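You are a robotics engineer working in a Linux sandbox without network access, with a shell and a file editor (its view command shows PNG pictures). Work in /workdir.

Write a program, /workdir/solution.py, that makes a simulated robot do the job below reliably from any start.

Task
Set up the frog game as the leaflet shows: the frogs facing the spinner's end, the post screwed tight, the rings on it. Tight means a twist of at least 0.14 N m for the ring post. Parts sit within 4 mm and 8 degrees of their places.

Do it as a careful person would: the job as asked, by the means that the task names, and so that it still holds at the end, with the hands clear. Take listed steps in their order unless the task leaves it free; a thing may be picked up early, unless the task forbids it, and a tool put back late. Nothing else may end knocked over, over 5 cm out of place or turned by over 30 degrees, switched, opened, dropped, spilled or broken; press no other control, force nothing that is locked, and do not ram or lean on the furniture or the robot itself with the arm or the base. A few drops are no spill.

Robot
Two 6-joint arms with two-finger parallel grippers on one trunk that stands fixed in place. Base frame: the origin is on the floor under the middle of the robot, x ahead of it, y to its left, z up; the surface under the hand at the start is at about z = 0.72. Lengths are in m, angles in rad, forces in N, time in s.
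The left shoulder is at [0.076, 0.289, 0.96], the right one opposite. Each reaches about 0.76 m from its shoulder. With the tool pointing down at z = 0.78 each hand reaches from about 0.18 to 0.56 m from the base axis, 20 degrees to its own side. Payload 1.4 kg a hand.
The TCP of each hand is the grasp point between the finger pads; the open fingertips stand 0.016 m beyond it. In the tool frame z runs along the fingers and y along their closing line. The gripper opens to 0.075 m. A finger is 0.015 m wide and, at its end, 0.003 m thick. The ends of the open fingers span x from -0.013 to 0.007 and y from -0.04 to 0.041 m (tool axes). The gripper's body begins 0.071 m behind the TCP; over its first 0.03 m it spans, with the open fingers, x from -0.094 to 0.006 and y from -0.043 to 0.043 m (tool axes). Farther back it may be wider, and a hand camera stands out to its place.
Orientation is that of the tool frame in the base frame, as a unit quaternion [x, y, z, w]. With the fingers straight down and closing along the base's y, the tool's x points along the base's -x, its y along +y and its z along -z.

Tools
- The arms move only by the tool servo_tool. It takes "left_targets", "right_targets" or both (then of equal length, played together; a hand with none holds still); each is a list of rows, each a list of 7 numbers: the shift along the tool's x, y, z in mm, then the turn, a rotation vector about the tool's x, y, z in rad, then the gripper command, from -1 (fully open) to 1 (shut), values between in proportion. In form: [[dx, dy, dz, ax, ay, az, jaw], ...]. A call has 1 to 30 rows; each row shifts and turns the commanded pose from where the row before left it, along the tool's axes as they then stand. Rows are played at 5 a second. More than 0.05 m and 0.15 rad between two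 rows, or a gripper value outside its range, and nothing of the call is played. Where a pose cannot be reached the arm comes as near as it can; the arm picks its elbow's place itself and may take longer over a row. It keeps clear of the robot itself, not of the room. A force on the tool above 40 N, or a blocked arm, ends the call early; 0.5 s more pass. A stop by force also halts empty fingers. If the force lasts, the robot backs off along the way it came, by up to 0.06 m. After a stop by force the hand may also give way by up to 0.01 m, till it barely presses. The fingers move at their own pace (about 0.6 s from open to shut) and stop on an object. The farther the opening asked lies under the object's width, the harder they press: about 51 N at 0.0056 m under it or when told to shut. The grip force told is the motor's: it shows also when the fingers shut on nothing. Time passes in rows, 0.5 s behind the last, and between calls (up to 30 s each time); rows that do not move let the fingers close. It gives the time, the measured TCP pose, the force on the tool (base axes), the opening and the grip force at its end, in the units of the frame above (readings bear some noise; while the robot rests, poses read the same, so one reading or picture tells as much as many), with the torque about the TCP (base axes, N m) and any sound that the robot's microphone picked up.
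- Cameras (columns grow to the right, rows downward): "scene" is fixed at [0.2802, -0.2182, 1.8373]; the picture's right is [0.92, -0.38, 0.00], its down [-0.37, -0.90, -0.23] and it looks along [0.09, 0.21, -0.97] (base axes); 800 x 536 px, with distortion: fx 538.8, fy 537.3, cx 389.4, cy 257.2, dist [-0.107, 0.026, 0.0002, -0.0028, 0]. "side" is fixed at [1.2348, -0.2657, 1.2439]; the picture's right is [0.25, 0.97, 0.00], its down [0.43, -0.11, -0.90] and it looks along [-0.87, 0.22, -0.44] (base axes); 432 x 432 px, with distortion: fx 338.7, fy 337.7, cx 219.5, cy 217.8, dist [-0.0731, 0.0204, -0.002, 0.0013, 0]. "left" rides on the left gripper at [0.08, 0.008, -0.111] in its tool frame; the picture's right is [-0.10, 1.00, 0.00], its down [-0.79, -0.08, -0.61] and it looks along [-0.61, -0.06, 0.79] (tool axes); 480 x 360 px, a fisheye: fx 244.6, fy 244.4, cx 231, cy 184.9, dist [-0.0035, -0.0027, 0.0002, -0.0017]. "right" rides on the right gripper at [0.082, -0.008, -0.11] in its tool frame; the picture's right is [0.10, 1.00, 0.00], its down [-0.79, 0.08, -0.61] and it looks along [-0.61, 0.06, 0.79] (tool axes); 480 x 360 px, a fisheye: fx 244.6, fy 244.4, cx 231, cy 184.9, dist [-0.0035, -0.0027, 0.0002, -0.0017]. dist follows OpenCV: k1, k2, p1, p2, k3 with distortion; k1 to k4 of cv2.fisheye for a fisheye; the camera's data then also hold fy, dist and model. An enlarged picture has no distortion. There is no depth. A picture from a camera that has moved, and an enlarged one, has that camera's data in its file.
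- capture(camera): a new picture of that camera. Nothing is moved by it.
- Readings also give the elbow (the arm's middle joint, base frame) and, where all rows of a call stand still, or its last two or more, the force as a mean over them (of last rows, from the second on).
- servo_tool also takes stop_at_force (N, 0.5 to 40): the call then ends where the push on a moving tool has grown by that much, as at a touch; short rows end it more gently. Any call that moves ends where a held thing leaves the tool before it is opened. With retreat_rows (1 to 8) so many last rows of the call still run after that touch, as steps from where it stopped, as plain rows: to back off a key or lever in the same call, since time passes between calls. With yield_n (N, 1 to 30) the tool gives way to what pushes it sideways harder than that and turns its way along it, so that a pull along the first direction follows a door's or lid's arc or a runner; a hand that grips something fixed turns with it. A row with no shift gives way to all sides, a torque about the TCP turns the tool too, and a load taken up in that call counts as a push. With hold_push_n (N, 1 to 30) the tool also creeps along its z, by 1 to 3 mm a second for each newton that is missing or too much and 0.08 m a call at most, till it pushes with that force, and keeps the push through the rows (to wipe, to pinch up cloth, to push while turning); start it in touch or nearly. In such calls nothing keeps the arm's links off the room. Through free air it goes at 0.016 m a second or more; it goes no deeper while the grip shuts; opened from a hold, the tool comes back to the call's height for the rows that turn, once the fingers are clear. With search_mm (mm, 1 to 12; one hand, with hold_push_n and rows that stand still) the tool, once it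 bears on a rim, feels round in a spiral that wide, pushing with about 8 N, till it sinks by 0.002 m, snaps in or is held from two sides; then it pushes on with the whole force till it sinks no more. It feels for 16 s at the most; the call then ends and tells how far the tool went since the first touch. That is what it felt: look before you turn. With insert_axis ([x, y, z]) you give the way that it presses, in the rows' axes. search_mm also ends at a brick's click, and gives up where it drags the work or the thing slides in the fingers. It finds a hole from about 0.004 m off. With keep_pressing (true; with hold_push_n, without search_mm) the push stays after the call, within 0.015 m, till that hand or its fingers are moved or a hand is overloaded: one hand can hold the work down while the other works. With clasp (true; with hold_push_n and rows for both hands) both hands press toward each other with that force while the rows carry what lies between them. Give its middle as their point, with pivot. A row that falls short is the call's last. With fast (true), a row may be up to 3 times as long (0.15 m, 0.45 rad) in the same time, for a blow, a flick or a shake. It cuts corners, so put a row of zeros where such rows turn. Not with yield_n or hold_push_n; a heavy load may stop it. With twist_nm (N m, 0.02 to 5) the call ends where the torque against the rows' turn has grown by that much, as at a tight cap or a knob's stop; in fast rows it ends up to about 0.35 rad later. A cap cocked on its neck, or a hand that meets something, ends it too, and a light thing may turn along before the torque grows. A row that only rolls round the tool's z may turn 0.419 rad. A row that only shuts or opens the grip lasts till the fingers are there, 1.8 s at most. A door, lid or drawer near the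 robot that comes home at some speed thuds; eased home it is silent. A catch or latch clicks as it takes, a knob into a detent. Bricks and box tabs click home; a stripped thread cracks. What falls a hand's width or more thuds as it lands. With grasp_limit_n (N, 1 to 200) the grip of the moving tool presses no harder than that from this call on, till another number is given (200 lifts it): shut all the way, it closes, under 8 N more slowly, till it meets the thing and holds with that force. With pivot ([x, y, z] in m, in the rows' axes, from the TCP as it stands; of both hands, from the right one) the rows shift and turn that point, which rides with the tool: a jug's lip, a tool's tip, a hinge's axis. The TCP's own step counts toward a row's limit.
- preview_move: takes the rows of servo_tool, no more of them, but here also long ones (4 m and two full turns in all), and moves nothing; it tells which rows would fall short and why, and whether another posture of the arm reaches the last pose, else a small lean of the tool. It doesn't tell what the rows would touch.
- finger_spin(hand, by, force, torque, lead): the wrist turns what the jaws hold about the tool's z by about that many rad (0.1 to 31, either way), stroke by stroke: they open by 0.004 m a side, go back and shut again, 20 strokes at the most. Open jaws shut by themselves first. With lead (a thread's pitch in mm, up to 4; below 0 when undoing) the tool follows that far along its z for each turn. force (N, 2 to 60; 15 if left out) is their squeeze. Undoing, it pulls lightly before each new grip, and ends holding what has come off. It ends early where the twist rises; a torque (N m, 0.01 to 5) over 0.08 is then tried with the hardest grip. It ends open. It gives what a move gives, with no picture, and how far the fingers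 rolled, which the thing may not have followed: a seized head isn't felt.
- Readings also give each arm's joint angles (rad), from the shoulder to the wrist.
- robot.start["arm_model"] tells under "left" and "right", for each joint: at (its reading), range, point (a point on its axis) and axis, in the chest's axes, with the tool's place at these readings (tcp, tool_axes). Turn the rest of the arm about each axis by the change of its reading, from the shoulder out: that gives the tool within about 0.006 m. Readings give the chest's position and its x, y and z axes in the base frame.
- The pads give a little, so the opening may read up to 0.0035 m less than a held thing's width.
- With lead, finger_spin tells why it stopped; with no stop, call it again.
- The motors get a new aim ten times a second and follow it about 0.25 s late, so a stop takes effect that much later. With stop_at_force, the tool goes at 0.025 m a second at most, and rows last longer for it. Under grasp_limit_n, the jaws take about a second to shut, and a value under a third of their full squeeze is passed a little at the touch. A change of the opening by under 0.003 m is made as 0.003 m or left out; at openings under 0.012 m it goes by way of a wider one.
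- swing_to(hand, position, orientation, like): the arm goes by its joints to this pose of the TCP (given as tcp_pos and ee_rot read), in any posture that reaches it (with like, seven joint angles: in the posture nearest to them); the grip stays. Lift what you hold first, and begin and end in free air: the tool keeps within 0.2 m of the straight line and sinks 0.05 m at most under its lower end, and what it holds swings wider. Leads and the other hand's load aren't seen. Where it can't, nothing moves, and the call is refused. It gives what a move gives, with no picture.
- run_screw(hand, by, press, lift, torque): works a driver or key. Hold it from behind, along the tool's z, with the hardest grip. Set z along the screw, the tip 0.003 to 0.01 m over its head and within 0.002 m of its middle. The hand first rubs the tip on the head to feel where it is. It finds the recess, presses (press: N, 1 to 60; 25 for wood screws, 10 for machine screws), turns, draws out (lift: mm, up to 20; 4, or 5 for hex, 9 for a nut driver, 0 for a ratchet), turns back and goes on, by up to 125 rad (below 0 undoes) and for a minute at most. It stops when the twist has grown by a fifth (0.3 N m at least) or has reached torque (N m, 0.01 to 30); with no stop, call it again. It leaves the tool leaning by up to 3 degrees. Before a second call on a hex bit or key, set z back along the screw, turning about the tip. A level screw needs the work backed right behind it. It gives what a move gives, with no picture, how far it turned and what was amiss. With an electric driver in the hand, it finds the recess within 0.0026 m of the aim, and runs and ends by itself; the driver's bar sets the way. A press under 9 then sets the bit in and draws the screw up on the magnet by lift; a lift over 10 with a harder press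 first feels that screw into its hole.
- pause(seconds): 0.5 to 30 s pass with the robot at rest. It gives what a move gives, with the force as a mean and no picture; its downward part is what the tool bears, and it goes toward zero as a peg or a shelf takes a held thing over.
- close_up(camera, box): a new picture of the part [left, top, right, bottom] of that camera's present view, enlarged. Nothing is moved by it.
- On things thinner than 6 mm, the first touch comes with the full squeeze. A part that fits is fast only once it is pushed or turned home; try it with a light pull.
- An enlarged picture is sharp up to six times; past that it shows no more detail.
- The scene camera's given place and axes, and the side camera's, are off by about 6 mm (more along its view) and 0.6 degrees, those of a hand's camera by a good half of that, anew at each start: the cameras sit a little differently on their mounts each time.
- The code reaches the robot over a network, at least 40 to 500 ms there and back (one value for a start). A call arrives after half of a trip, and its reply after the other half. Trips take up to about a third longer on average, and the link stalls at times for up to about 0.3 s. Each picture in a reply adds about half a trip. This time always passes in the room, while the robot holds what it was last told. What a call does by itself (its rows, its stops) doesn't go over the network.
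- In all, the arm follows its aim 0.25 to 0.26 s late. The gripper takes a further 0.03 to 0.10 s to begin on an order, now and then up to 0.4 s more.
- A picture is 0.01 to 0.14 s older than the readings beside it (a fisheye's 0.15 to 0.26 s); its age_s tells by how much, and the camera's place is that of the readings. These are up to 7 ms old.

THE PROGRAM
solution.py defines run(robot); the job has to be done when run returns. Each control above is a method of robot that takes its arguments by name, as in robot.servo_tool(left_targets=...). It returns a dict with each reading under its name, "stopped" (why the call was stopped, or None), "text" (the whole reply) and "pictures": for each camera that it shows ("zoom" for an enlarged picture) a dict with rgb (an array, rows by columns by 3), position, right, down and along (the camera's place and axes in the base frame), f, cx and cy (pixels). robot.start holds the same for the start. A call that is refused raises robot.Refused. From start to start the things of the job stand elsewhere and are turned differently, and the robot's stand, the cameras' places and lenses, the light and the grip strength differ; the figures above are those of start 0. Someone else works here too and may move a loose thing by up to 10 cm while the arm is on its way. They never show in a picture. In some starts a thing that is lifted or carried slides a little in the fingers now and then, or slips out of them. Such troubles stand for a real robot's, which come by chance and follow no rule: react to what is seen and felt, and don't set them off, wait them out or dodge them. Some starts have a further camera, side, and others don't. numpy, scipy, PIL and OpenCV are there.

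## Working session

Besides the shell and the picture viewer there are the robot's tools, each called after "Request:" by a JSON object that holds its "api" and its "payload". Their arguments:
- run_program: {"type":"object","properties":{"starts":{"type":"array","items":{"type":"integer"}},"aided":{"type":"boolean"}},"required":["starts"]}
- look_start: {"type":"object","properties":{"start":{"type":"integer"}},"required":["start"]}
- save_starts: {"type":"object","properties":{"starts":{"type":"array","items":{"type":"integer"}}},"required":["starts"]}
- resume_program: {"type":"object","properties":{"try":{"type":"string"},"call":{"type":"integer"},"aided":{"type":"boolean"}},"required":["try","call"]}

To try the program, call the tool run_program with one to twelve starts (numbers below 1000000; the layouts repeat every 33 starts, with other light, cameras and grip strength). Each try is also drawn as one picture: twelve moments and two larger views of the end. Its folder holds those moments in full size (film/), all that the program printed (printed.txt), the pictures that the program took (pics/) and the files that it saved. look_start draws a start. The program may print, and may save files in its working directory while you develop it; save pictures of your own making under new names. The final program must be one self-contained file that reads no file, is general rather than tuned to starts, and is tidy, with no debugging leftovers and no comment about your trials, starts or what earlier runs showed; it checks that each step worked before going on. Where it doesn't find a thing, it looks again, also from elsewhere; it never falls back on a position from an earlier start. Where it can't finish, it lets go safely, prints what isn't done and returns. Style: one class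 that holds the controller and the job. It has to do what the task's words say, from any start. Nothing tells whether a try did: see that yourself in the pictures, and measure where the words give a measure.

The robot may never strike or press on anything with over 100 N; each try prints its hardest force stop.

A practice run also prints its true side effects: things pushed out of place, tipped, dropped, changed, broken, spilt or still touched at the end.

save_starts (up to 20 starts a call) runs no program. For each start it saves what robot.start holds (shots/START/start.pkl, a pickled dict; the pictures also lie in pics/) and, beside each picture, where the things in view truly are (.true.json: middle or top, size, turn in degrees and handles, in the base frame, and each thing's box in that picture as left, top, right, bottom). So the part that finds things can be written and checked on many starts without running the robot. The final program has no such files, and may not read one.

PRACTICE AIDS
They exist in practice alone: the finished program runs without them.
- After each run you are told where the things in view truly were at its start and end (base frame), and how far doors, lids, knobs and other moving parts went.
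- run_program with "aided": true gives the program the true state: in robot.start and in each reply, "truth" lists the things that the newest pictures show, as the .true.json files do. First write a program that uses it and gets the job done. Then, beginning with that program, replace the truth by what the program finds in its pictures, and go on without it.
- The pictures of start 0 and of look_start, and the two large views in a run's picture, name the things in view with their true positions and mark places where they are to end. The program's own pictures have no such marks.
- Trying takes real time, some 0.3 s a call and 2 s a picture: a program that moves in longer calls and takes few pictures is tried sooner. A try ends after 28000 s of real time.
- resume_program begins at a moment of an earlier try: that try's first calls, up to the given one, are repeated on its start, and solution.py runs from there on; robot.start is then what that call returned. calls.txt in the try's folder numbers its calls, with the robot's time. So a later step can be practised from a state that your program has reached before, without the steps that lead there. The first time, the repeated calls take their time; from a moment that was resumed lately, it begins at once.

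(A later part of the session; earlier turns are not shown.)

```bash
cd /workdir && wc -l src/*.py dev/*.py && cat src/a_geom.py src/b_parts.py
```

```text
   260 src/a_geom.py
   166 src/b_parts.py
   278 src/c_vision.py
   100 src/d_arm.py
   197 src/e_kinds.py
   209 src/f_control.py
   319 src/g_look.py
   482 src/h_handle.py
   155 src/i_job.py
    46 dev/base.py
     4 dev/core.py
    57 dev/fit.py
    68 dev/hooks.py
    27 dev/kin0.py
    25 dev/p1.py
    21 dev/p10.py
    16 dev/p11.py
    30 dev/p12.py
    18 dev/p13.py
    16 dev/p2.py
    13 dev/p3.py
    38 dev/p4.py
    25 dev/p5.py
    28 dev/p6.py
    28 dev/p7.py
    17 dev/p8.py
    20 dev/p9.py
    74 dev/pm.py
  2737 total
"""Sets up the frog game with two soft arms, guided by edge models of the parts fitted to camera pictures."""
import functools
import itertools
from types import SimpleNamespace as Record

import cv2
import numpy as np
from scipy.spatial import ConvexHull
from scipy.spatial.transform import Rotation

MM = 0.001
DEG = np.pi / 180
X, Y, Z = np.eye(3)
TABLE = 0.72


# ---------------------------------------------------------------- poses

def turn(vector):
    """Rotation matrix of a rotation vector."""
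    return cv2.Rodrigues(np.asarray(vector, float))[0]


def turn_of(matrix):
    return Rotation.from_matrix(matrix[:3, :3]).as_rotvec()


def pose(place=(0, 0, 0), axes=None):
    T = np.eye(4)
    T[:3, 3] = place
    if axes is not None:
        T[:3, :3] = axes
    return T


def shift(x=0.0, y=0.0, z=0.0):
    return pose((x, y, z))


def spin(vector):
    return pose(axes=turn(vector))


def inverse(T):
    return pose(-T[:3, :3].T @ T[:3, 3], T[:3, :3].T)


def apply(T, points):
    return np.asarray(points) @ T[:3, :3].T + T[:3, 3]


def nudge(T, step):
    """T shifted by step[:3] and turned by step[3:], both along its own axes."""
    return T @ pose(step[:3], turn(step[3:]))


def gap(A, B):
    """The step that nudges A into B."""
    D = inverse(A) @ B
    return np.r_[D[:3, 3], turn_of(D)]


def blend(A, B, share):
    return nudge(A, gap(A, B) * share)


def unit(v):
    return v / np.sqrt(np.einsum('...i,...i', v, v) + 1e-24)[..., None]


def cross(a, b):
    return a[..., [1, 2, 0]] * b[..., [2, 0, 1]] - a[..., [2, 0, 1]] * b[..., [1, 2, 0]]


def wrap(angle, period=2 * np.pi):
    return (angle + period / 2) % period - period / 2


def heading(T):
    return np.arctan2(T[1, 0], T[0, 0])


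def upright(T):
    return pose(T[:3, 3], turn(Z * heading(T)))


def wrench(force, point=(0, 0, 0)):
    return np.r_[force, np.cross(point, force)]


def around(points, margin):
    """The points, and more at a margin round each."""
    return (np.reshape(points, (-1, 1, 3)) + margin * np.r_[np.eye(3), -np.eye(3)]).reshape(-1, 3)


# ---------------------------------------------------------------- shapes (built in mm, kept in m)

def edge_rows(points, along, side_a, side_b, radius, stuff):
    """Edge samples: place, tangent, the normals of the two faces that meet there, rounding and material."""
    rows = np.zeros((len(points), 14))
    rows[:, 0:3], rows[:, 3:6], rows[:, 6:9], rows[:, 9:12] = points, along, side_a, side_b
    rows[:, 12], rows[:, 13] = radius, STUFFS.index(stuff)
    return rows


def spaced(a, b, pitch):
    length = np.linalg.norm(b - a)
    count = max(1, int(round((length - 1.0) / pitch)))
    end = min(0.8 / length, 0.3)
    return a + (end + (1 - 2 * end) * (np.arange(count) + 0.5) / count)[:, None] * (b - a)


def block(corners, stuff, bevel=0.6, pitch=2.0, edges=True):
    """A convex solid with its sharp edges."""
    corners = np.asarray(corners, float)
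    hull = ConvexHull(corners)
    planes = hull.equations[np.unique(hull.equations.round(4), axis=0, return_index=True)[1]]
    rows = []
    on = np.abs(corners @ planes[:, :3].T + planes[:, 3]) < 1e-3
    for i, j in itertools.combinations(range(len(planes)) if edges else (), 2):
        ends = corners[on[:, i] & on[:, j]]
        a, b = planes[i, :3], planes[j, :3]
        if len(ends) < 2 or a @ b > 0.9:
            continue
        along = unit(np.cross(a, b))
        ends = ends[np.argsort(ends @ along)]
        rows.append(edge_rows(spaced(ends[0], ends[-1], pitch) - bevel * (a + b) / (1 + a @ b),
                              along, a, b, bevel, stuff))
    return Record(planes=planes, corners=corners[hull.vertices], rows=rows, stuff=stuff)


def box(x, y, z, stuff, **how):
    return block(list(itertools.product(x, y, z)), stuff, **how)


def circle(middle, radius, count, axis=Z, phase=0.0):
    a = phase + np.arange(count) * 2 * np.pi / count
    first = X if abs(axis[0]) < 0.5 else Y
    out = np.outer(np.cos(a), first) + np.outer(np.sin(a), np.cross(axis, first))
    return np.asarray(middle, float) + radius * out, out


def rim(middle, radius, stuff, axis=Z, slope=0.0, bevel=0.0, pitch=2.0):
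    """A round edge between a flat face with normal axis and a wall; a negative radius makes it a hole's."""
    points, out = circle(middle, abs(radius) - np.sign(radius) * bevel,
                         max(10, int(2 * np.pi * abs(radius) / pitch)), axis)
    wall = unit(np.sign(radius) * out + slope * axis)
    rows = [edge_rows(points - bevel * axis, np.cross(axis, out), axis, wall, bevel, stuff)]
    return Record(planes=None, corners=None, rows=rows, stuff=stuff)


def rod(a, b, radius, stuff, pitch=1.5):
    """A cylinder, of which the two flanks are seen."""
    a, b = np.asarray(a, float), np.asarray(b, float)
    axis = unit(b - a)
    solid = block(np.r_[circle(a, radius, 12, axis)[0], circle(b, radius, 12, axis)[0]], stuff, edges=False)
    solid.rows = [edge_rows(spaced(a, b, pitch), side * axis, 0, 0, radius, stuff) for side in (1, -1)]
    return solid


def shape(pieces, eggs=()):
    """Joins pieces to one model and drops the edges that lie buried or between level faces."""
    solids = [p for p in pieces if p.planes is not None]
    kept = []
    for piece in pieces:
        if not piece.rows:
            continue
        rows = np.concatenate(piece.rows)
        a, b, radius = rows[:, 6:9], rows[:, 9:12], rows[:, 12:13]
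        sharp = rows[:, 0:3] + radius * (a + b) / (1 + np.sum(a * b, 1, keepdims=True))
        probes = [sharp + 0.2 * d for d in (a + b, a - b, b - a)]
        keep = np.ones(len(rows), bool)
        for other in solids:
            if other is piece or piece.planes is None:
                continue
            out, on_a, on_b = [(p @ other.planes[:, :3].T + other.planes[:, 3]).max(1) < 0 for p in probes]
            foot = out & (on_a != on_b) & (other.stuff != piece.stuff)
            keep &= foot | ~(out | on_a | on_b)
            wall = np.where(on_a[:, None], b, a)
            rows[foot, 0:3], rows[foot, 12] = sharp[foot], 0
            rows[foot, 6:9], rows[foot, 9:12] = wall[foot], 0
        kept.append(rows[keep])
    rows = np.concatenate(kept) if kept else np.zeros((0, 14))
    rows[:, [0, 1, 2, 12]] *= MM
    planes = np.concatenate([s.planes for s in solids]) * [1, 1, 1, MM]
    eggs = [(np.asarray(middle) * MM, turn(X * lean * DEG) * np.asarray(radii) * MM, STUFFS.index(stuff))
            for middle, radii, lean, stuff in eggs]
    hulls = [s.corners * MM for s in solids] + [m + np.r_[A.T, -A.T] for m, A, _ in eggs]
    corners = np.concatenate(hulls)
    return Record(rows=rows, planes=planes, eggs=eggs, hulls=hulls, corners=corners, creases=True,
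                  starts=np.cumsum([0] + [len(s.planes) for s in solids[:-1]]),
                  low=corners.min(0), high=corners.max(0))


def passes(model, points, eye, margin):
    """Which lines of sight from the eye to the points pass within margin of the model's bounds."""
    rays = eye - points + 1e-9
    a, b = (model.low - margin - points) / rays, (model.high + margin - points) / rays
    return np.maximum(np.minimum(a, b).max(-1), 0) < np.minimum(np.maximum(a, b).min(-1), 1)


def hidden(model, points, eye, margin):
    """Which points the model, grown by margin, hides from the eye (all in the model's frame)."""
    result = passes(model, points, eye, 3 * MM)
    if not result.any():
        return result
    points = points[result]
    rays = eye - points
    height = points @ model.planes[:, :3].T + (model.planes[:, 3] - margin)
    rate = rays @ model.planes[:, :3].T + 1e-12
    cut = -height / rate
    enter = np.maximum.reduceat(np.where(rate < 0, cut, 0), model.starts, axis=1)
    leave = np.minimum.reduceat(np.where(rate > 0, cut, 1), model.starts, axis=1)
    hit = (np.maximum(enter, 0) < np.minimum(leave, 1)).any(1)
    if model.eggs:
        squash = np.linalg.inv([axes.T for _, axes, _ in model.eggs])
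        p, d = (points - np.array([middle for middle, _, _ in model.eggs])[:, None]) @ squash, rays @ squash
        pp, pd, dd = [np.einsum('ijk,ijk->ij', *pair) for pair in ((p, p), (p, d), (d, d))]
        t = np.clip(-pd / dd, 0, 1)
        hit |= (pp + t * (2 * pd + t * dd) < 0.94).any(0)
    result[result] = hit
    return result


def outline(model, eye):
    """The edges of a model that the eye sees: points, tangents, the way out of the solid, kind and material.

    Kind 0 is a crease between two faces in view, kind 1 an edge with something else behind or under it.
    """
    rows = model.rows
    middle, along, a, b, radius = rows[:, 0:3], rows[:, 3:6], rows[:, 6:9], rows[:, 9:12], rows[:, 12:13]
    view = unit(eye - middle)
    see_a, see_b = np.sum(view * a, 1), np.sum(view * b, 1)
    flank, foot = ~a.any(1), a.any(1) & ~b.any(1)
    out = unit(cross(along, view))
    crease = (see_a > 0.04) & (see_b > 0.04)
    lead = np.where(crease[:, None], (b - a) * np.where(a[:, 2:] >= b[:, 2:], 1, -1), a + b)
    lead[foot] = a[foot]
    out *= np.where(np.sum(out * lead, 1) < 0, -1, 1)[:, None]
    shade = unit(a * (1 - a[:, 2:]) + b * (1 - b[:, 2:]))
    points = middle + radius * np.where(crease[:, None], shade, out)
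    keep = (flank | (see_a > 0.04) | (see_b > 0.04)) & (np.abs(np.sum(view * along, 1)) < 0.97)
    keep &= ~crease | model.creases
    parts = [(points[keep], along[keep], out[keep], ~crease[keep], rows[keep, 13].astype(int))]
    for centre, axes, stuff in model.eggs:
        e = np.linalg.solve(axes, eye - centre)
        far = np.linalg.norm(e)
        first = unit(cross(e, X + 0.3 * Y))
        t = np.linspace(0, 2 * np.pi, int(np.linalg.norm(axes) / MM * 2.2), endpoint=False)[:, None]
        ring = np.cos(t) * first + np.sin(t) * cross(e / far, first)
        ball = e / far ** 2 + ring * np.sqrt(1 - 1 / far ** 2)
        parts.append((centre + ball @ axes.T, unit(cross(e, ring) @ axes.T), unit(ball @ np.linalg.inv(axes)),
                      np.ones(len(t), bool), np.full(len(t), stuff)))
    points, along, out, kind, stuff = [np.concatenate(column) for column in zip(*parts)]
    keep = ~hidden(model, points + unit(eye - points) * 0.5 * MM, eye, -0.3 * MM)
    return Record(points=points[keep], along=along[keep], out=out[keep], kind=kind[keep], stuff=stuff[keep])


STUFFS = ['wood', 'pale', 'green', 'blue', 'red', 'yellow', 'brass', 'mouth', 'steel', 'black', 'paper']

# ---------------------------------------------------------------- the kit; x to the right, y to the back, z up

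def frame(middle, inner, wall, z, stuff, **how):
    """Four walls round a rectangular opening."""
    (x, y), (a, b) = middle, np.array(inner) / 2
    return ([box((x + s * a, x + s * (a + wall)), (y - b - wall, y + b + wall), z, stuff, **how) for s in (1, -1)]
            + [box((x - a, x + a), (y + s * b, y + s * (b + wall)), z, stuff, **how) for s in (1, -1)])


CORNERS = [(-103, 83), (103, 83), (103, -83), (-103, -83)]
STUD = np.array([85, -128, 8])


def tray_shape():
    pieces = [box((-120, 120), (-100, 100), (0, 8), 'wood', pitch=4),
              box((50, 120), (-150, -100), (0, 8), 'wood', pitch=3),
              rod(STUD, STUD + 10 * Z, 2.9, 'steel', pitch=1), rim(STUD + 10.9 * Z, 2.1, 'steel', slope=1, pitch=1.3)]
    for corner in CORNERS:
        pieces += frame(corner, (18.8, 18.8), 7.6, (8, 36), 'wood', pitch=3)
    for s in (1, -1):
        pieces += [box((s * 120, s * 112), (-66, 66), (8, 36), 'wood', pitch=4),
                   box((-86, 86), (s * 100, s * 92), (8, 36), 'wood', pitch=4)]
        pieces += [box((x, x + 5), (s * 92, s * 84), (8, 36), 'wood', pitch=2.5) for x in (-40.4, -28.6, 23.6, 35.4)]
    return shape(pieces)


def deck_shape():
    """The deck, with its top at z = 0."""
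    pieces = [box((-120, 120), (-100, 100), (-8, 0), 'green', bevel=0, pitch=4), rim((0, -48, 0), -14.9, 'green')]
    pieces += [rim((x, y, 0), -4.25, 'green') for x, y in CORNERS]
    pieces += frame((0, 36), (45.2, 51.2), 3, (0, 6), 'wood', pitch=4)
    pieces += frame((0, 85), (170.8, 6.8), 4, (0, 20), 'wood', pitch=5)
    for s in (1, -1):
        pieces += [rim((s * 60, y, 0), -15.9, 'green', pitch=3) for y in (-18, -66)]
        pieces += frame((s * 60, 40), (31.2, 35.2), 3, (0, 6), 'wood', pitch=4)
        pieces += frame((s * 103, 0), (6.8, 130.8), 4, (0, 12), 'wood', pitch=5)
        xs = (s * 16.5, s * 22.5)
        pieces.append(box(xs, (-56.7, -39.3), (0, 15.4), 'brass', bevel=0.3, pitch=3))
        prong = ((3.8, 15.4), (8.7, 15.4), (8.7, 28), (6.1, 28), (3.8, 24))
        pieces += [block([(x, -48 + t * y, z) for x in xs for y, z in prong], 'brass', bevel=0.3, pitch=3)
                   for t in (1, -1)]
    return shape(pieces)


def stand_shape():
    """What the deck lies on at first, in the deck's frame."""
    return shape([box((s * 82, s * 94), (-70, 70), (-30, -8), 'pale') for s in (1, -1)]
                 + [box((-82, 82), (15, 37), (-30, -22), 'pale')])


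DIVIDER = [(-91, 0), (91, 0), (91, 44), (-91, 44)]
SIDE_BOARD = [(-65, 0), (65, 0), (65, 75), (40, 75), (-65, 36)]
BACK_BOARD = [(s * x, z) for s in (1, -1) for x, z in ((85, 0), (85, 82), (72, 96.8), (52, 106.7), (27, 113), (0, 115))]
RACKED = [('divider', 76), ('divider', 38), ('side board', 0), ('side board', -38), ('back board', -76)]
BOARDS = {'divider': (DIVIDER, 'blue'), 'side board': (SIDE_BOARD, 'red'), 'back board': (BACK_BOARD, 'yellow')}
LEG_SLOTS = (-78, -26, 26, 78)


def board_pieces(name, y=0, z=0):
    profile, stuff = BOARDS[name]
    return [block(sorted({(a, y + side, z + b) for a, b in profile for side in (-3, 3)}), stuff, pitch=2.5)]


def rack_pieces():
    return [box((-55, 55), (-90, 90), (0, 6), 'pale', pitch=4)] + [
        box((s * 43, s * 55), (y + t * 3.4, y + t * 9.2), (6, 28), 'pale', pitch=4)
        for _, y in RACKED for s in (1, -1) for t in (1, -1)]


def leg_pieces(x=0, z=0):
    foot = np.array([x, 0, z])
    tip = np.r_[circle(foot + 87 * Z, 3.9, 12)[0], circle(foot + 90 * Z, 1.2, 12)[0]]
    return [box((x - 9, x + 9), (-9, 9), (z, z + 75), 'wood', bevel=1.1, pitch=1.5), block(tip, 'brass', edges=False),
            rod(foot + 75 * Z, foot + 87 * Z, 3.9, 'brass', pitch=1), rim(foot + 87 * Z, 3.9, 'brass', pitch=1)]


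def leg_rack_pieces():
    return [box((-98, 98), (-20, 20), (0, 5), 'pale', pitch=3)] + [
        wall for x in LEG_SLOTS for wall in frame((x, 0), (21, 21), 5, (5, 20), 'pale', pitch=3)]


def frog_shape(width, depth):
    """A frog that faces -y."""
    eggs = [((0, 1.3, 10.2), (10.8, 14.1, 9), -31, 'brass'), ((0, -4.2, 25.5), (10.8, 9.4, 4), -47, 'brass'),
            ((0, -7.9, 17.4), (10.4, 9.1, 4.2), 6, 'brass'), ((0, -8.6, 21.2), (8.7, 5.2, 3.9), -10, 'mouth')]
    for s in (1, -1):
        eggs += [((s * 6.5, -2.2, 29.6), (3, 3, 3), 0, 'brass'), ((s * 11, 6.8, 5.4), (3.6, 8.3, 6.1), 18, 'brass'),
                 ((s * 9.3, -9.1, 6), (2.3, 2.3, 7.1), 0, 'brass')]
    scale = width / 30
    return shape([box((-width / 2, width / 2), (-depth / 2, depth / 2), (0, 12), 'brass', pitch=1.3)],
                 [(np.array(middle) * scale + 12 * Z, np.array(radii) * scale, lean, stuff)
                  for middle, radii, lean, stuff in eggs])


def spinner_shape():
    """The spinner about its middle, with the axle along x."""
    paddle = np.array(list(itertools.product((-14.45, 14.45), (-13, 13), (-1, 1))))
    return shape([rod(-26 * X, 26 * X, 3, 'steel', pitch=1)]
                 + [rim(s * 27 * X, 2, 'steel', axis=s * X, slope=1, pitch=0.6) for s in (1, -1)]
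                 + [block(paddle @ turn(X * s * 45 * DEG), 'steel', bevel=0.4, pitch=1.5) for s in (1, -1)])


def ring_shape():
    outer, inner = circle((0, 0, 0), 14.5, 12)[0], circle((0, 0, 1.2), 7.2, 12)[0]
    pieces = [block([*outer[[k - 1, k]], *inner[[k - 1, k]], *(outer[[k - 1, k]] + 9 * Z),
                     *(inner[[k - 1, k]] + 6.6 * Z)], 'brass', edges=False) for k in range(12)]
    for s in (1, -1):
        pieces += [rim(Z * (4.5 + s * 4.5), 14.5, 'brass', axis=s * Z, pitch=1.5),
                   rim(Z * (4.5 + s * 4.5), -8.15, 'brass', axis=s * Z, slope=1, pitch=2.5),
                   rim(Z * (4.5 + s * 3.3), -7, 'brass', axis=s * Z, pitch=1.5)]
    return shape(pieces)


def post_shape():
    foot = circle((0, 0, 0), 13.7, 6)[0]
    tip = np.r_[circle(60 * Z, 5.7, 12)[0], circle(63 * Z, 3, 12)[0]]
    return shape([block(np.r_[foot, foot + 13.4 * Z], 'steel', bevel=0, pitch=1.2), block(tip, 'steel', edges=False),
                  rod(13.4 * Z, 60 * Z, 5.7, 'steel'), rim(60 * Z, 5.7, 'steel', pitch=1.5),
                  rim(63 * Z, 3, 'steel', slope=1)])


# ---------------------------------------------------------------- the hand; lengths in mm along the tool's axes

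FINGER = [(16, 6.0, -5.0, 0.0, 2.3), (8, 6.5, -14.3, 0.1, 3.6), (-2, 7.2, -22.5, 0.35, 5.0),
          (-12, 7.9, -29.2, 0.6, 6.1), (-22, 8.6, -36.6, 0.85, 9.5), (-34, 9.4, -45.4, 1.15, 14.0),
          (-46, 10.2, -53.1, 1.45, 18.5), (-62, 11.2, -63.0, 1.85, 24.0)]
SIGHT = np.array([-0.3, 0.0, 0.954])  # a line of sight of the hand's camera that passes the fingers
PAD = np.array([0.0, 0.0, 10.0])
TIP_CORNERS = np.array([[6.0, 0.0, 16.0], [-6.0, 0.0, 16.0]])


def finger_pieces(side, gap_mm):
    """One finger as the hand's camera sees it; a row of FINGER is z, near x, far x, inner y and outer y."""
    cuts = [[(x, side * (gap_mm / 2 + y), z) for x in (near, far) for y in (inner, outer)]
            for z, near, far, inner, outer in FINGER]
    return [block(a + b, 'black', bevel=0, pitch=1.2) for a, b in zip(cuts, cuts[1:])]


@functools.lru_cache(None)
def fingers_shape(gap_mm):
    model = shape(finger_pieces(1, gap_mm) + finger_pieces(-1, gap_mm)
                  + [box((-94, 10), (-70, 70), (-110, -63), 'black', edges=False)])
    rows, model.creases = model.rows, False
    model.rows = rows[((np.abs(rows[:, 5]) > 0.2) & (rows[:, 2] > -30 * MM)) | (rows[:, 2] > 14 * MM)]
    return model


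def hand_points(hand):
    """Points round the hand (m), the way each goes as the jaws open, and the room that each wants under it."""
    rows = []
    for z in (16, 11, 5, -1, -8, -15, -22, -29, -36, -43, -50):
        share = (16 - z) / 66
        xs = np.linspace(6 + 4 * share, -6 - 88 * share, 2 + int(share * 5))
        rows += [(x, s * y, z, s, 3 * share) for s in (1, -1) for y in (0, 3 + 20 * share)
                 for x in (xs if y else xs[[0, -1]])]
    rows += [(x, y, -52, 0, 6) for x in np.linspace(12, -98, 7) for y in (-18, -6, 6, 18)]
    rows += [(x, s * y, z, 0, 6) for x in np.linspace(12, -98, 7) for s in (1, -1) for y, z in ((34, -56), (48, -62))]
    rows += [(x, y, z, 0, 6) for x in (12, -98) for y in (-46, -30, -15, 0, 15, 30, 46) for z in (-75, -100)]
    rows += [(88 + x, 8 * SIDE[hand] + y, -117 + z, 0, 6) for y in (-14, -5, 5, 14)
             for x, z in ((19, 0), (10, 10), (0, 19), (-10, 10), (-19, 0), (10, -10), (0, -19))]
    rows += [(x, 8 * SIDE[hand] + y, -110, 0, 6) for x in range(0, 70, 11) for y in (-5, 5)]
    rows += [(*p, 0, 6) for z, radius in ((-135, 42), (-175, 60)) for p in circle((-44, 0, z), radius, 14)[0]]
    rows = np.array(rows, float)
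    return Record(points=rows[:, :3] * MM, opening=np.outer(rows[:, 3] / 2, Y), margin=rows[:, 4] * MM)
```

```bash
cd /workdir && cat src/d_arm.py src/e_kinds.py
```

```text
# ---------------------------------------------------------------- arms

HANDS = ('left', 'right')
SIDE = {'left': 1.0, 'right': -1.0}
DOWN = np.diag([-1.0, 1.0, -1.0])
SHOULDER_OUT, UPPER_ARM, FOREARM, WRIST_DROP = 0.02, 0.264, np.array([0.245, 0.06]), 0.074
WRIST_TO_TCP = np.array([0.044, 0.0, 0.1663])
JOINT_LOW = np.array([-2.58, -1.535, 0.035, -1.535, -1.535, -2.059])
JOINT_HIGH = np.array([2.58, 2.059, 3.054, 1.535, 1.535, 2.059])
PLAY = np.array([4.8, 7.0, 4.5, 3.2, 3.5, 3.0]) * 1e-3     # how far a joint trails its command
BACKLASH = np.array([1.8, 0, 0, 0, 0, 0]) * 1e-3           # the part of that which its reading does not show
STIFFNESS = np.array([80.0, 80.0, 80.0, 10.0, 10.0, 10.0])  # N m per rad
SIGHTING = np.repeat((1.0 * MM, 0.25 * DEG), 3)             # how well a look at the tray tells the tool's pose
OPEN = 75 * MM


def arm_base(hand):
    return np.array([0.06, 0.3 * SIDE[hand], 0.96])


def trunk_shape():
    """The room round the robot's trunk and shoulders that a hand has to keep out of."""
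    return shape([box((0, 170), (-460, 460), (0, 868), 'black', edges=False)]
                 + [rod((60, y, 0), (60, y, 1020), 68, 'black') for y in (-300, 300)])


def joints_read(reply, hand):
    """The six joint angles of a reply, counted the same way round for both arms."""
    q, s = reply[hand + '_joint angles'], SIDE[hand]
    return np.array([-s * q[0], q[1], q[3], q[4], s * (q[5] - np.pi / 2), s * q[6]])


def arm_chain(hand, q):
    """The tool's pose for joint angles q, and a point on each joint's axis with that axis."""
    R = turn(Z * q[0])
    across = R[:, 1]
    shoulder = arm_base(hand) + SHOULDER_OUT * R[:, 0]
    elbow = shoulder + R @ turn(Y * q[1]) @ (Z * UPPER_ARM)
    bend = elbow + R @ turn(Y * (q[1] + q[2] - np.pi / 2)) @ [FOREARM[0], 0, FOREARM[1]]
    R = R @ turn(Y * (q[1] + q[2] + q[3] - np.pi))
    wrist = bend - WRIST_DROP * R[:, 2]
    rolled = R @ turn(X * q[4]) @ turn(Z * q[5])
    axes = rolled @ DOWN
    return (pose(wrist + axes @ WRIST_TO_TCP, axes), np.array([arm_base(hand), shoulder, elbow, bend, wrist, wrist]),
            np.array([Z, across, across, across, R[:, 0], rolled[:, 2]]))


def arm_joints(hand, T, offsets=np.zeros(6)):
    """Joint readings for tool poses (one or a stack), and the room left before a limit: about rad, below 0 if none."""
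    wrist = T[..., :3, 3] - T[..., :3, :3] @ WRIST_TO_TCP - arm_base(hand)
    swing = np.arctan2(wrist[..., 1], wrist[..., 0])
    c, s = np.cos(swing)[..., None], np.sin(swing)[..., None]
    R = T[..., :3, :3] @ DOWN
    row0, row1, row2 = c * R[..., 0, :] + s * R[..., 1, :], c * R[..., 1, :] - s * R[..., 0, :], R[..., 2, :]
    pitch = np.arctan2(row0[..., 2], row2[..., 2])
    lean, roll = -np.arcsin(np.clip(row1[..., 2], -1, 1)), np.arctan2(row1[..., 0], row1[..., 1])
    out = np.hypot(wrist[..., 0], wrist[..., 1]) - SHOULDER_OUT + WRIST_DROP * np.sin(pitch)
    up = wrist[..., 2] + WRIST_DROP * np.cos(pitch)
    span, fore = np.hypot(out, up), np.linalg.norm(FOREARM)
    fold = np.arccos(np.clip((span ** 2 - UPPER_ARM ** 2 - fore ** 2) / (2 * UPPER_ARM * fore), -1, 1))
    lift = np.arctan2(out, up) - np.arctan2(fore * np.sin(fold), UPPER_ARM + fore * np.cos(fold))
    elbow = fold + np.arctan2(FOREARM[1], FOREARM[0])
    q = np.stack([swing, lift, elbow, pitch + np.pi - lift - elbow, lean, roll], -1)
    room = np.minimum(np.minimum(q - JOINT_LOW, JOINT_HIGH - q) - np.abs(offsets), 2).min(-1)
    bent = np.minimum((UPPER_ARM + fore - span) * 12, (fold - offsets[2] - 0.2) * 0.4)
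    return q - offsets, np.minimum(room, bent)


def arm_slopes(hand, q, point):
    """How a point that rides on the tool shifts, and how the tool turns, with each joint (base axes)."""
    _, places, axes = arm_chain(hand, q)
    return np.r_[np.cross(axes, point - places).T, axes.T]


def error_slopes(hand, q):
    """How the tool's pose changes, in units of SIGHTING, with the joints' offsets and the base's shift and tilt."""
    point = arm_chain(hand, q)[0][:3, 3]
    tilts = np.r_[np.cross([X, Y], point - arm_base(hand)).T, np.eye(3, 2)]
    return np.c_[arm_slopes(hand, q, point), np.eye(6, 3), tilts] / SIGHTING[:, None]


def pose_read(reply, hand):
    return pose(reply[hand + '_tcp_pos'], Rotation.from_quat(reply[hand + '_ee_rot']).as_matrix())


def row_length(A, B):
    """The way from A to B in longest rows."""
    step = gap(A, B)
    return max(np.linalg.norm(step[:3]) / 0.044, np.linalg.norm(step[3:]) / 0.135)


def paced(total):
    """Where rows end along a way of total length: a soft start, at most 1 a row and a very soft end."""
    for count in itertools.count(2):
        k = np.arange(count)
        steps = np.minimum(np.minimum(1, 0.6 * (k + 1)), 0.06 * 3.0 ** k[::-1])
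        if steps.sum() >= total:
            return np.cumsum(steps) * total / steps.sum()


# ---------------------------------------------------------------- kinds of parts: symmetry, rests and grips

ROUGH = 5.0  # the cost of a rough grip, which is above that of all others


def turns(axis, count):
    return [spin(axis * 2 * np.pi * k / count) for k in range(count)]


def grips(place, closing, width, tilts, down=-Z, floor=None, cost=0.0, spare=16, depth=PAD[2]):
    """Tool poses that pinch a part at place (mm), tilted about the closing line by degrees toward the camera.

    With floor, the lowest corner of the fingertips is put at that height. spare is the extra opening.
    """
    found = []
    for y, tilt in itertools.product((closing, -closing), tilts):
        axes = np.array([np.cross(y, down), y, down]).T @ turn(-Y * tilt * DEG)
        at = np.asarray(place, float) - axes[:, 2] * depth
        if floor is not None:
            at[2] = floor - (TIP_CORNERS @ axes[2]).min()
        found.append((pose(at * MM, axes), width * MM, min(width + spare, 75) * MM, cost))
    return found


def rough_grips(model, rest):
    """Pinches from any side at a resting part, which then settles between the pads: good for fetching it only."""
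    corners = apply(rest, model.corners) / MM
    middle = (corners.min(0) + corners.max(0)) / 2
    widths = [(S[:3, 0], 2 * np.abs((corners - middle) @ S[:3, 0]).max()) for S in turns(Z, 24)[:12]]
    return [(inverse(rest) @ T, *more) for closing, width in widths if width < 64
            for T, *more in grips(middle, closing, width, range(2, 51, 8), floor=2.5, cost=ROUGH, spare=12)]


def inside(model, points):
    depth = np.maximum.reduceat(points @ model.planes[:, :3].T + model.planes[:, 3], model.starts, axis=1)
    return depth.min(1) < -0.8 * MM


def make_kind(name, model, stuff, holds=(), symmetry=(np.eye(4),), rests=None, known=0.6):
    """A kind of part. Grips in which the hand would run into the part itself are left out."""
    hands = [hand_points(hand) for hand in HANDS]
    rests = rests or [shift(z=-model.low[2])]
    holds = [hold for hold in holds if not any(
        inside(model, apply(hold[0], hand.points + hand.opening * hold[1])).any() for hand in hands)]
    if name.endswith(('frog', 'post', 'spinner')):
        holds += rough_grips(model, rests[0])
    columns = [np.array(column) for column in zip(*holds)] or [()] * 4
    middle = (model.low + model.high) / 2
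    skin = np.r_[model.corners, model.rows[:, :3]]
    skin = skin[np.unique(np.round(skin / (np.ptp(skin, axis=0).max() / 14)), axis=0, return_index=True)[1]]
    feet = model.corners * X if name == 'spinner' else model.corners[model.corners[:, 2] < model.low[2] + MM]
    return Record(name=name, model=model, stuff=stuff, symmetry=np.array(symmetry), rests=rests, middle=middle,
                  skin=skin, feet=feet, known=known, face=Y * (name in BOARDS),
                  radius=np.linalg.norm((model.corners - middle)[:, :2], axis=1).max(),
                  grips=columns[0], widths=columns[1], openings=columns[2], costs=columns[3])


def alike(kind, A, B):
    """Whether a part is turned the same way at two poses, but for its symmetry."""
    return np.einsum('kij,ij->k', (A @ kind.symmetry)[:, :3, :3], B[:3, :3]).max() > 2.99


def resting(kind, T, floor=TABLE, view=None):
    """The pose near T in which a part rests on a level floor; with a view, on the same line of sight."""
    ups = np.array([rest[2, :3] for rest in kind.rests])
    downs = (T @ kind.symmetry)[:, 2, :3]
    k, r = np.unravel_index(np.argmax(downs @ ups.T), (len(downs), len(ups)))
    level = spin(Z * heading(T @ kind.symmetry[k] @ inverse(kind.rests[r]))) @ kind.rests[r]
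    middle = apply(level, kind.middle)
    place = np.r_[apply(T, kind.middle)[:2], floor + middle[2]]
    return pose((on_level(view, apply(T, kind.middle), place[2]) if view else place) - middle) @ level


def dragged(T, point, way):
    """Where the tray at T goes when one of its points is dragged some way over the table."""
    for _ in range(2):
        place = apply(T, point)
        lever = (place - T[:3, 3]) * (1, 1, 0)
        T = pose(place + way / 2) @ spin(np.cross(lever, way / 2) / (lever @ lever + 0.13 ** 2)) @ pose(-place) @ T
    return T


def make_kinds():
    tilts = range(-30, 81, 8)
    tops = {'divider': [(x, 34) for x in range(-75, 76, 25)],
            'side board': [(-52, 30), (-30, 38), (-5, 47), (20, 57), (45, 63)],
            'back board': [(s * x, z) for s in (1, -1) for x, z in ((10, 102), (40, 97), (62, 88), (73, 72))]}
    kinds = [make_kind(name, shape(board_pieces(name)), BOARDS[name][1],
                       [g for x, z in places for g in grips((x, 0, z), Y, 6, tilts, cost=(x / 90) ** 2)],
                       turns(Z, 1 if name == 'side board' else 2)) for name, places in tops.items()]
    for name, width, depth in (('large frog', 44, 50), ('small frog', 30, 34)):
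        kinds.append(make_kind(name, frog_shape(width, depth), 'brass',
                               grips((0, 0, 0), X, width, tilts, floor=6.8)
                               + grips((0, 0, 0), Y, depth, tilts, floor=6.8, cost=0.2)))
    kinds += [
        make_kind('leg', shape(leg_pieces()), 'wood',
                  grips((0, 0, 56), X, 18, tilts) + grips((0, 0, 56), Y, 18, tilts), turns(Z, 4),
                  [np.eye(4), at(0, 0, 9) @ spin(Y * 90 * DEG)]),
        make_kind('spinner', spinner_shape(), 'steel', grips((0, 0, 0), X, 54, range(0, 360, 10), spare=14),
                  [a @ b for a in turns(X, 4) for b in turns(Z, 2)], known=0.5),
        make_kind('ring', ring_shape(), 'brass',
                  [g for S in turns(Z, 24)[:12] for g in grips((0, 0, 0), S[:3, 0], 29, range(-24, 50, 8), floor=0.8)],
                  turns(Z, 24)),
        make_kind('post', post_shape(), 'steel',
                  [g for S in turns(Z, 24)[:12] for z in (26, 48)
                   for g in grips((0, 0, z), S[:3, 0], 12, range(-140, 141, 10), spare=16, depth=12.5)]
                  + [g for S in turns(Z, 24) for g in grips((0, 0, 31.5), Z, 63, [0], S[:3, 0], cost=2.5, depth=12.5)]
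                  + [g for S in turns(Z, 6)[:3] for g in grips((0, 0, 0), S[:3, 0], 24, (-26, -19, -12, -4, 32, 38, 44),
                                                              floor=5, cost=3, spare=10)],
                  turns(Z, 6), [at(0, 0, 13.6) @ spin(Y * 97.5 * DEG), np.eye(4)]),
        make_kind('deck', deck_shape(), 'green', grips((0, -48, 11), X, 45, tilts)),
        make_kind('tray', tray_shape(), 'wood',
                  [g for x in (-116, 116) for y in (-48, 0, 48) for g in grips((x, y, 26), X, 8, tilts)]
                  + [g for x in (-66, 0, 66) for g in grips((x, -96, 26), Y, 8, tilts)], rests=[shift(z=2 * MM)]),
        make_kind('stand', stand_shape(), 'pale'),
        make_kind('rack', shape(rack_pieces()), 'pale'),
        make_kind('full rack', shape(rack_pieces() + [p for name, y in RACKED for p in board_pieces(name, y, 6)]), 'pale'),
        make_kind('leg rack', shape(leg_rack_pieces()), 'pale', symmetry=turns(Z, 2)),
        make_kind('full leg rack', shape(leg_rack_pieces() + [p for x in LEG_SLOTS for p in leg_pieces(x, 5)]), 'pale')]
    return {kind.name: kind for kind in kinds}


def at(x, y, z, yaw=0):
    return pose(np.array([x, y, z]) * MM, turn(Z * yaw * DEG))


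DECK = at(0, 0, 91)
SMALL_PARTS = ('post', 'large frog', 'small frog', 'spinner', 'ring')

# The leaflet's steps: the part, what it goes on, and its place there.
STEPS = ([('divider', 'tray', at(x, 0, 8, 90)) for x in (-32, 32)]
         + [('leg', 'tray', at(x, y, 8)) for x, y in CORNERS]
         + [('post', 'tray', at(*STUD)), ('deck', 'tray', DECK), ('large frog', 'deck', at(0, 36, 0))]
         + [('small frog', 'deck', at(x, 40, 0)) for x in (-60, 60)]
         + [('spinner', 'deck', at(0, -48, 18.4)), ('back board', 'deck', at(0, 85, 0))]
         + [('side board', 'deck', at(x, 0, 0, 90)) for x in (-103, 103)]
         + [('ring', 'tray', at(*STUD + Z * (13.4 + 9 * k))) for k in range(4)])

STROKE, REGRIP, EASY = 1.0, 2.5, 3.8
SNUG, TIGHT = 0.055, 0.22  # N m over the twist that is felt while the post runs free
HOVER, LET_GO, SHORT = 35 * MM, 10 * MM, np.array([3.5, 2.5]) * MM

# How a part enters its socket: the depth and half of its foot in mm, its lean along x and y and its skew in degrees.
ENTRIES = {'divider': (28, (91, 3), (1.6, 20), 0.7), 'back board': (20, (85, 3), (1.8, 20), 0.7),
           'side board': (12, (65, 3), (2.2, 20), 0.9), 'leg': (28, (9, 9), (9, 8), 0),
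           'large frog': (6, (22, 25), (4, 3), 0), 'small frog': (6, (15, 17), (6, 4), 0)}

# How a part is lowered: the height in mm at which it meets its mate, the push in N, and the stir along x and y.
LOWERINGS = {'post': (11, 1.3, (1.3, 1.3)), 'deck': (15, 1.6, (1.6, 1.6)), 'spinner': (19, 0.7, (0.9, 0.4)),
             'ring': (16, 0.7, (0.7, 0.7))}


# ---------------------------------------------------------------- heights over the table

CELL = 2 * MM
MAP_LOW, MAP_SIZE = np.array([0.0, -0.8]), np.array([500, 800])
BERTHS = (2 * MM, 5 * MM, 11 * MM)


def relief(model, T):
    """The top of a model at T: the first map cell under it and the heights from there on."""
    corners = apply(T, model.corners)
    first = np.clip(((corners[:, :2].min(0) - MAP_LOW) / CELL).astype(int) - 1, 0, MAP_SIZE - 1)
    last = np.clip(((corners[:, :2].max(0) - MAP_LOW) / CELL).astype(int) + 2, first + 1, MAP_SIZE)
    grid = np.stack(np.meshgrid(*map(np.arange, first, last), indexing='ij'), -1)
    back = inverse(T)
    feet = apply(back, np.c_[(grid.reshape(-1, 2) + 0.5) * CELL + MAP_LOW, np.zeros(grid.size // 2)])
    up = back[:3, 2]
    rate = model.planes[:, :3] @ up + 1e-9
    cut = -(feet @ model.planes[:, :3].T + model.planes[:, 3] - 0.3 * MM) / rate
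    enter = np.maximum.reduceat(np.where(rate < 0, cut, 0), model.starts, axis=1)
    leave = np.minimum.reduceat(np.where(rate > 0, cut, 2), model.starts, axis=1)
    top = np.where(enter < leave, leave, 0).max(1)
    for middle, axes, _ in model.eggs:
        p, d = np.linalg.solve(axes, (feet - middle).T).T, np.linalg.solve(axes, up)
        root = (p @ d) ** 2 - (d @ d) * (np.sum(p * p, 1) - 1)
        top = np.maximum(top, np.where(root > 0, (np.sqrt(np.abs(root)) - p @ d) / (d @ d), 0))
    return first, top.reshape(grid.shape[:2]).astype(np.float32)


def height_maps(reliefs):
    """Heights of all things, widened by each of the BERTHS."""
    heights = np.full(MAP_SIZE, TABLE, np.float32)
    for (i, j), top in reliefs:
        part = heights[i:i + top.shape[0], j:j + top.shape[1]]
        np.maximum(part, top, out=part)
    sizes = [2 * int(round(berth / CELL + 0.01)) + 1 for berth in BERTHS]
    return [cv2.dilate(heights, cv2.getStructuringElement(cv2.MORPH_ELLIPSE, (n, n))) for n in sizes]


def headroom(maps, points):
    """How far points lie over each of the height maps."""
    cells = np.clip(((points[..., :2] - MAP_LOW) / CELL).astype(int), 0, MAP_SIZE - 1)
    index = cells[..., 0] * MAP_SIZE[1] + cells[..., 1]
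    return np.array([points[..., 2] - heights.ravel()[index] for heights in maps])
```

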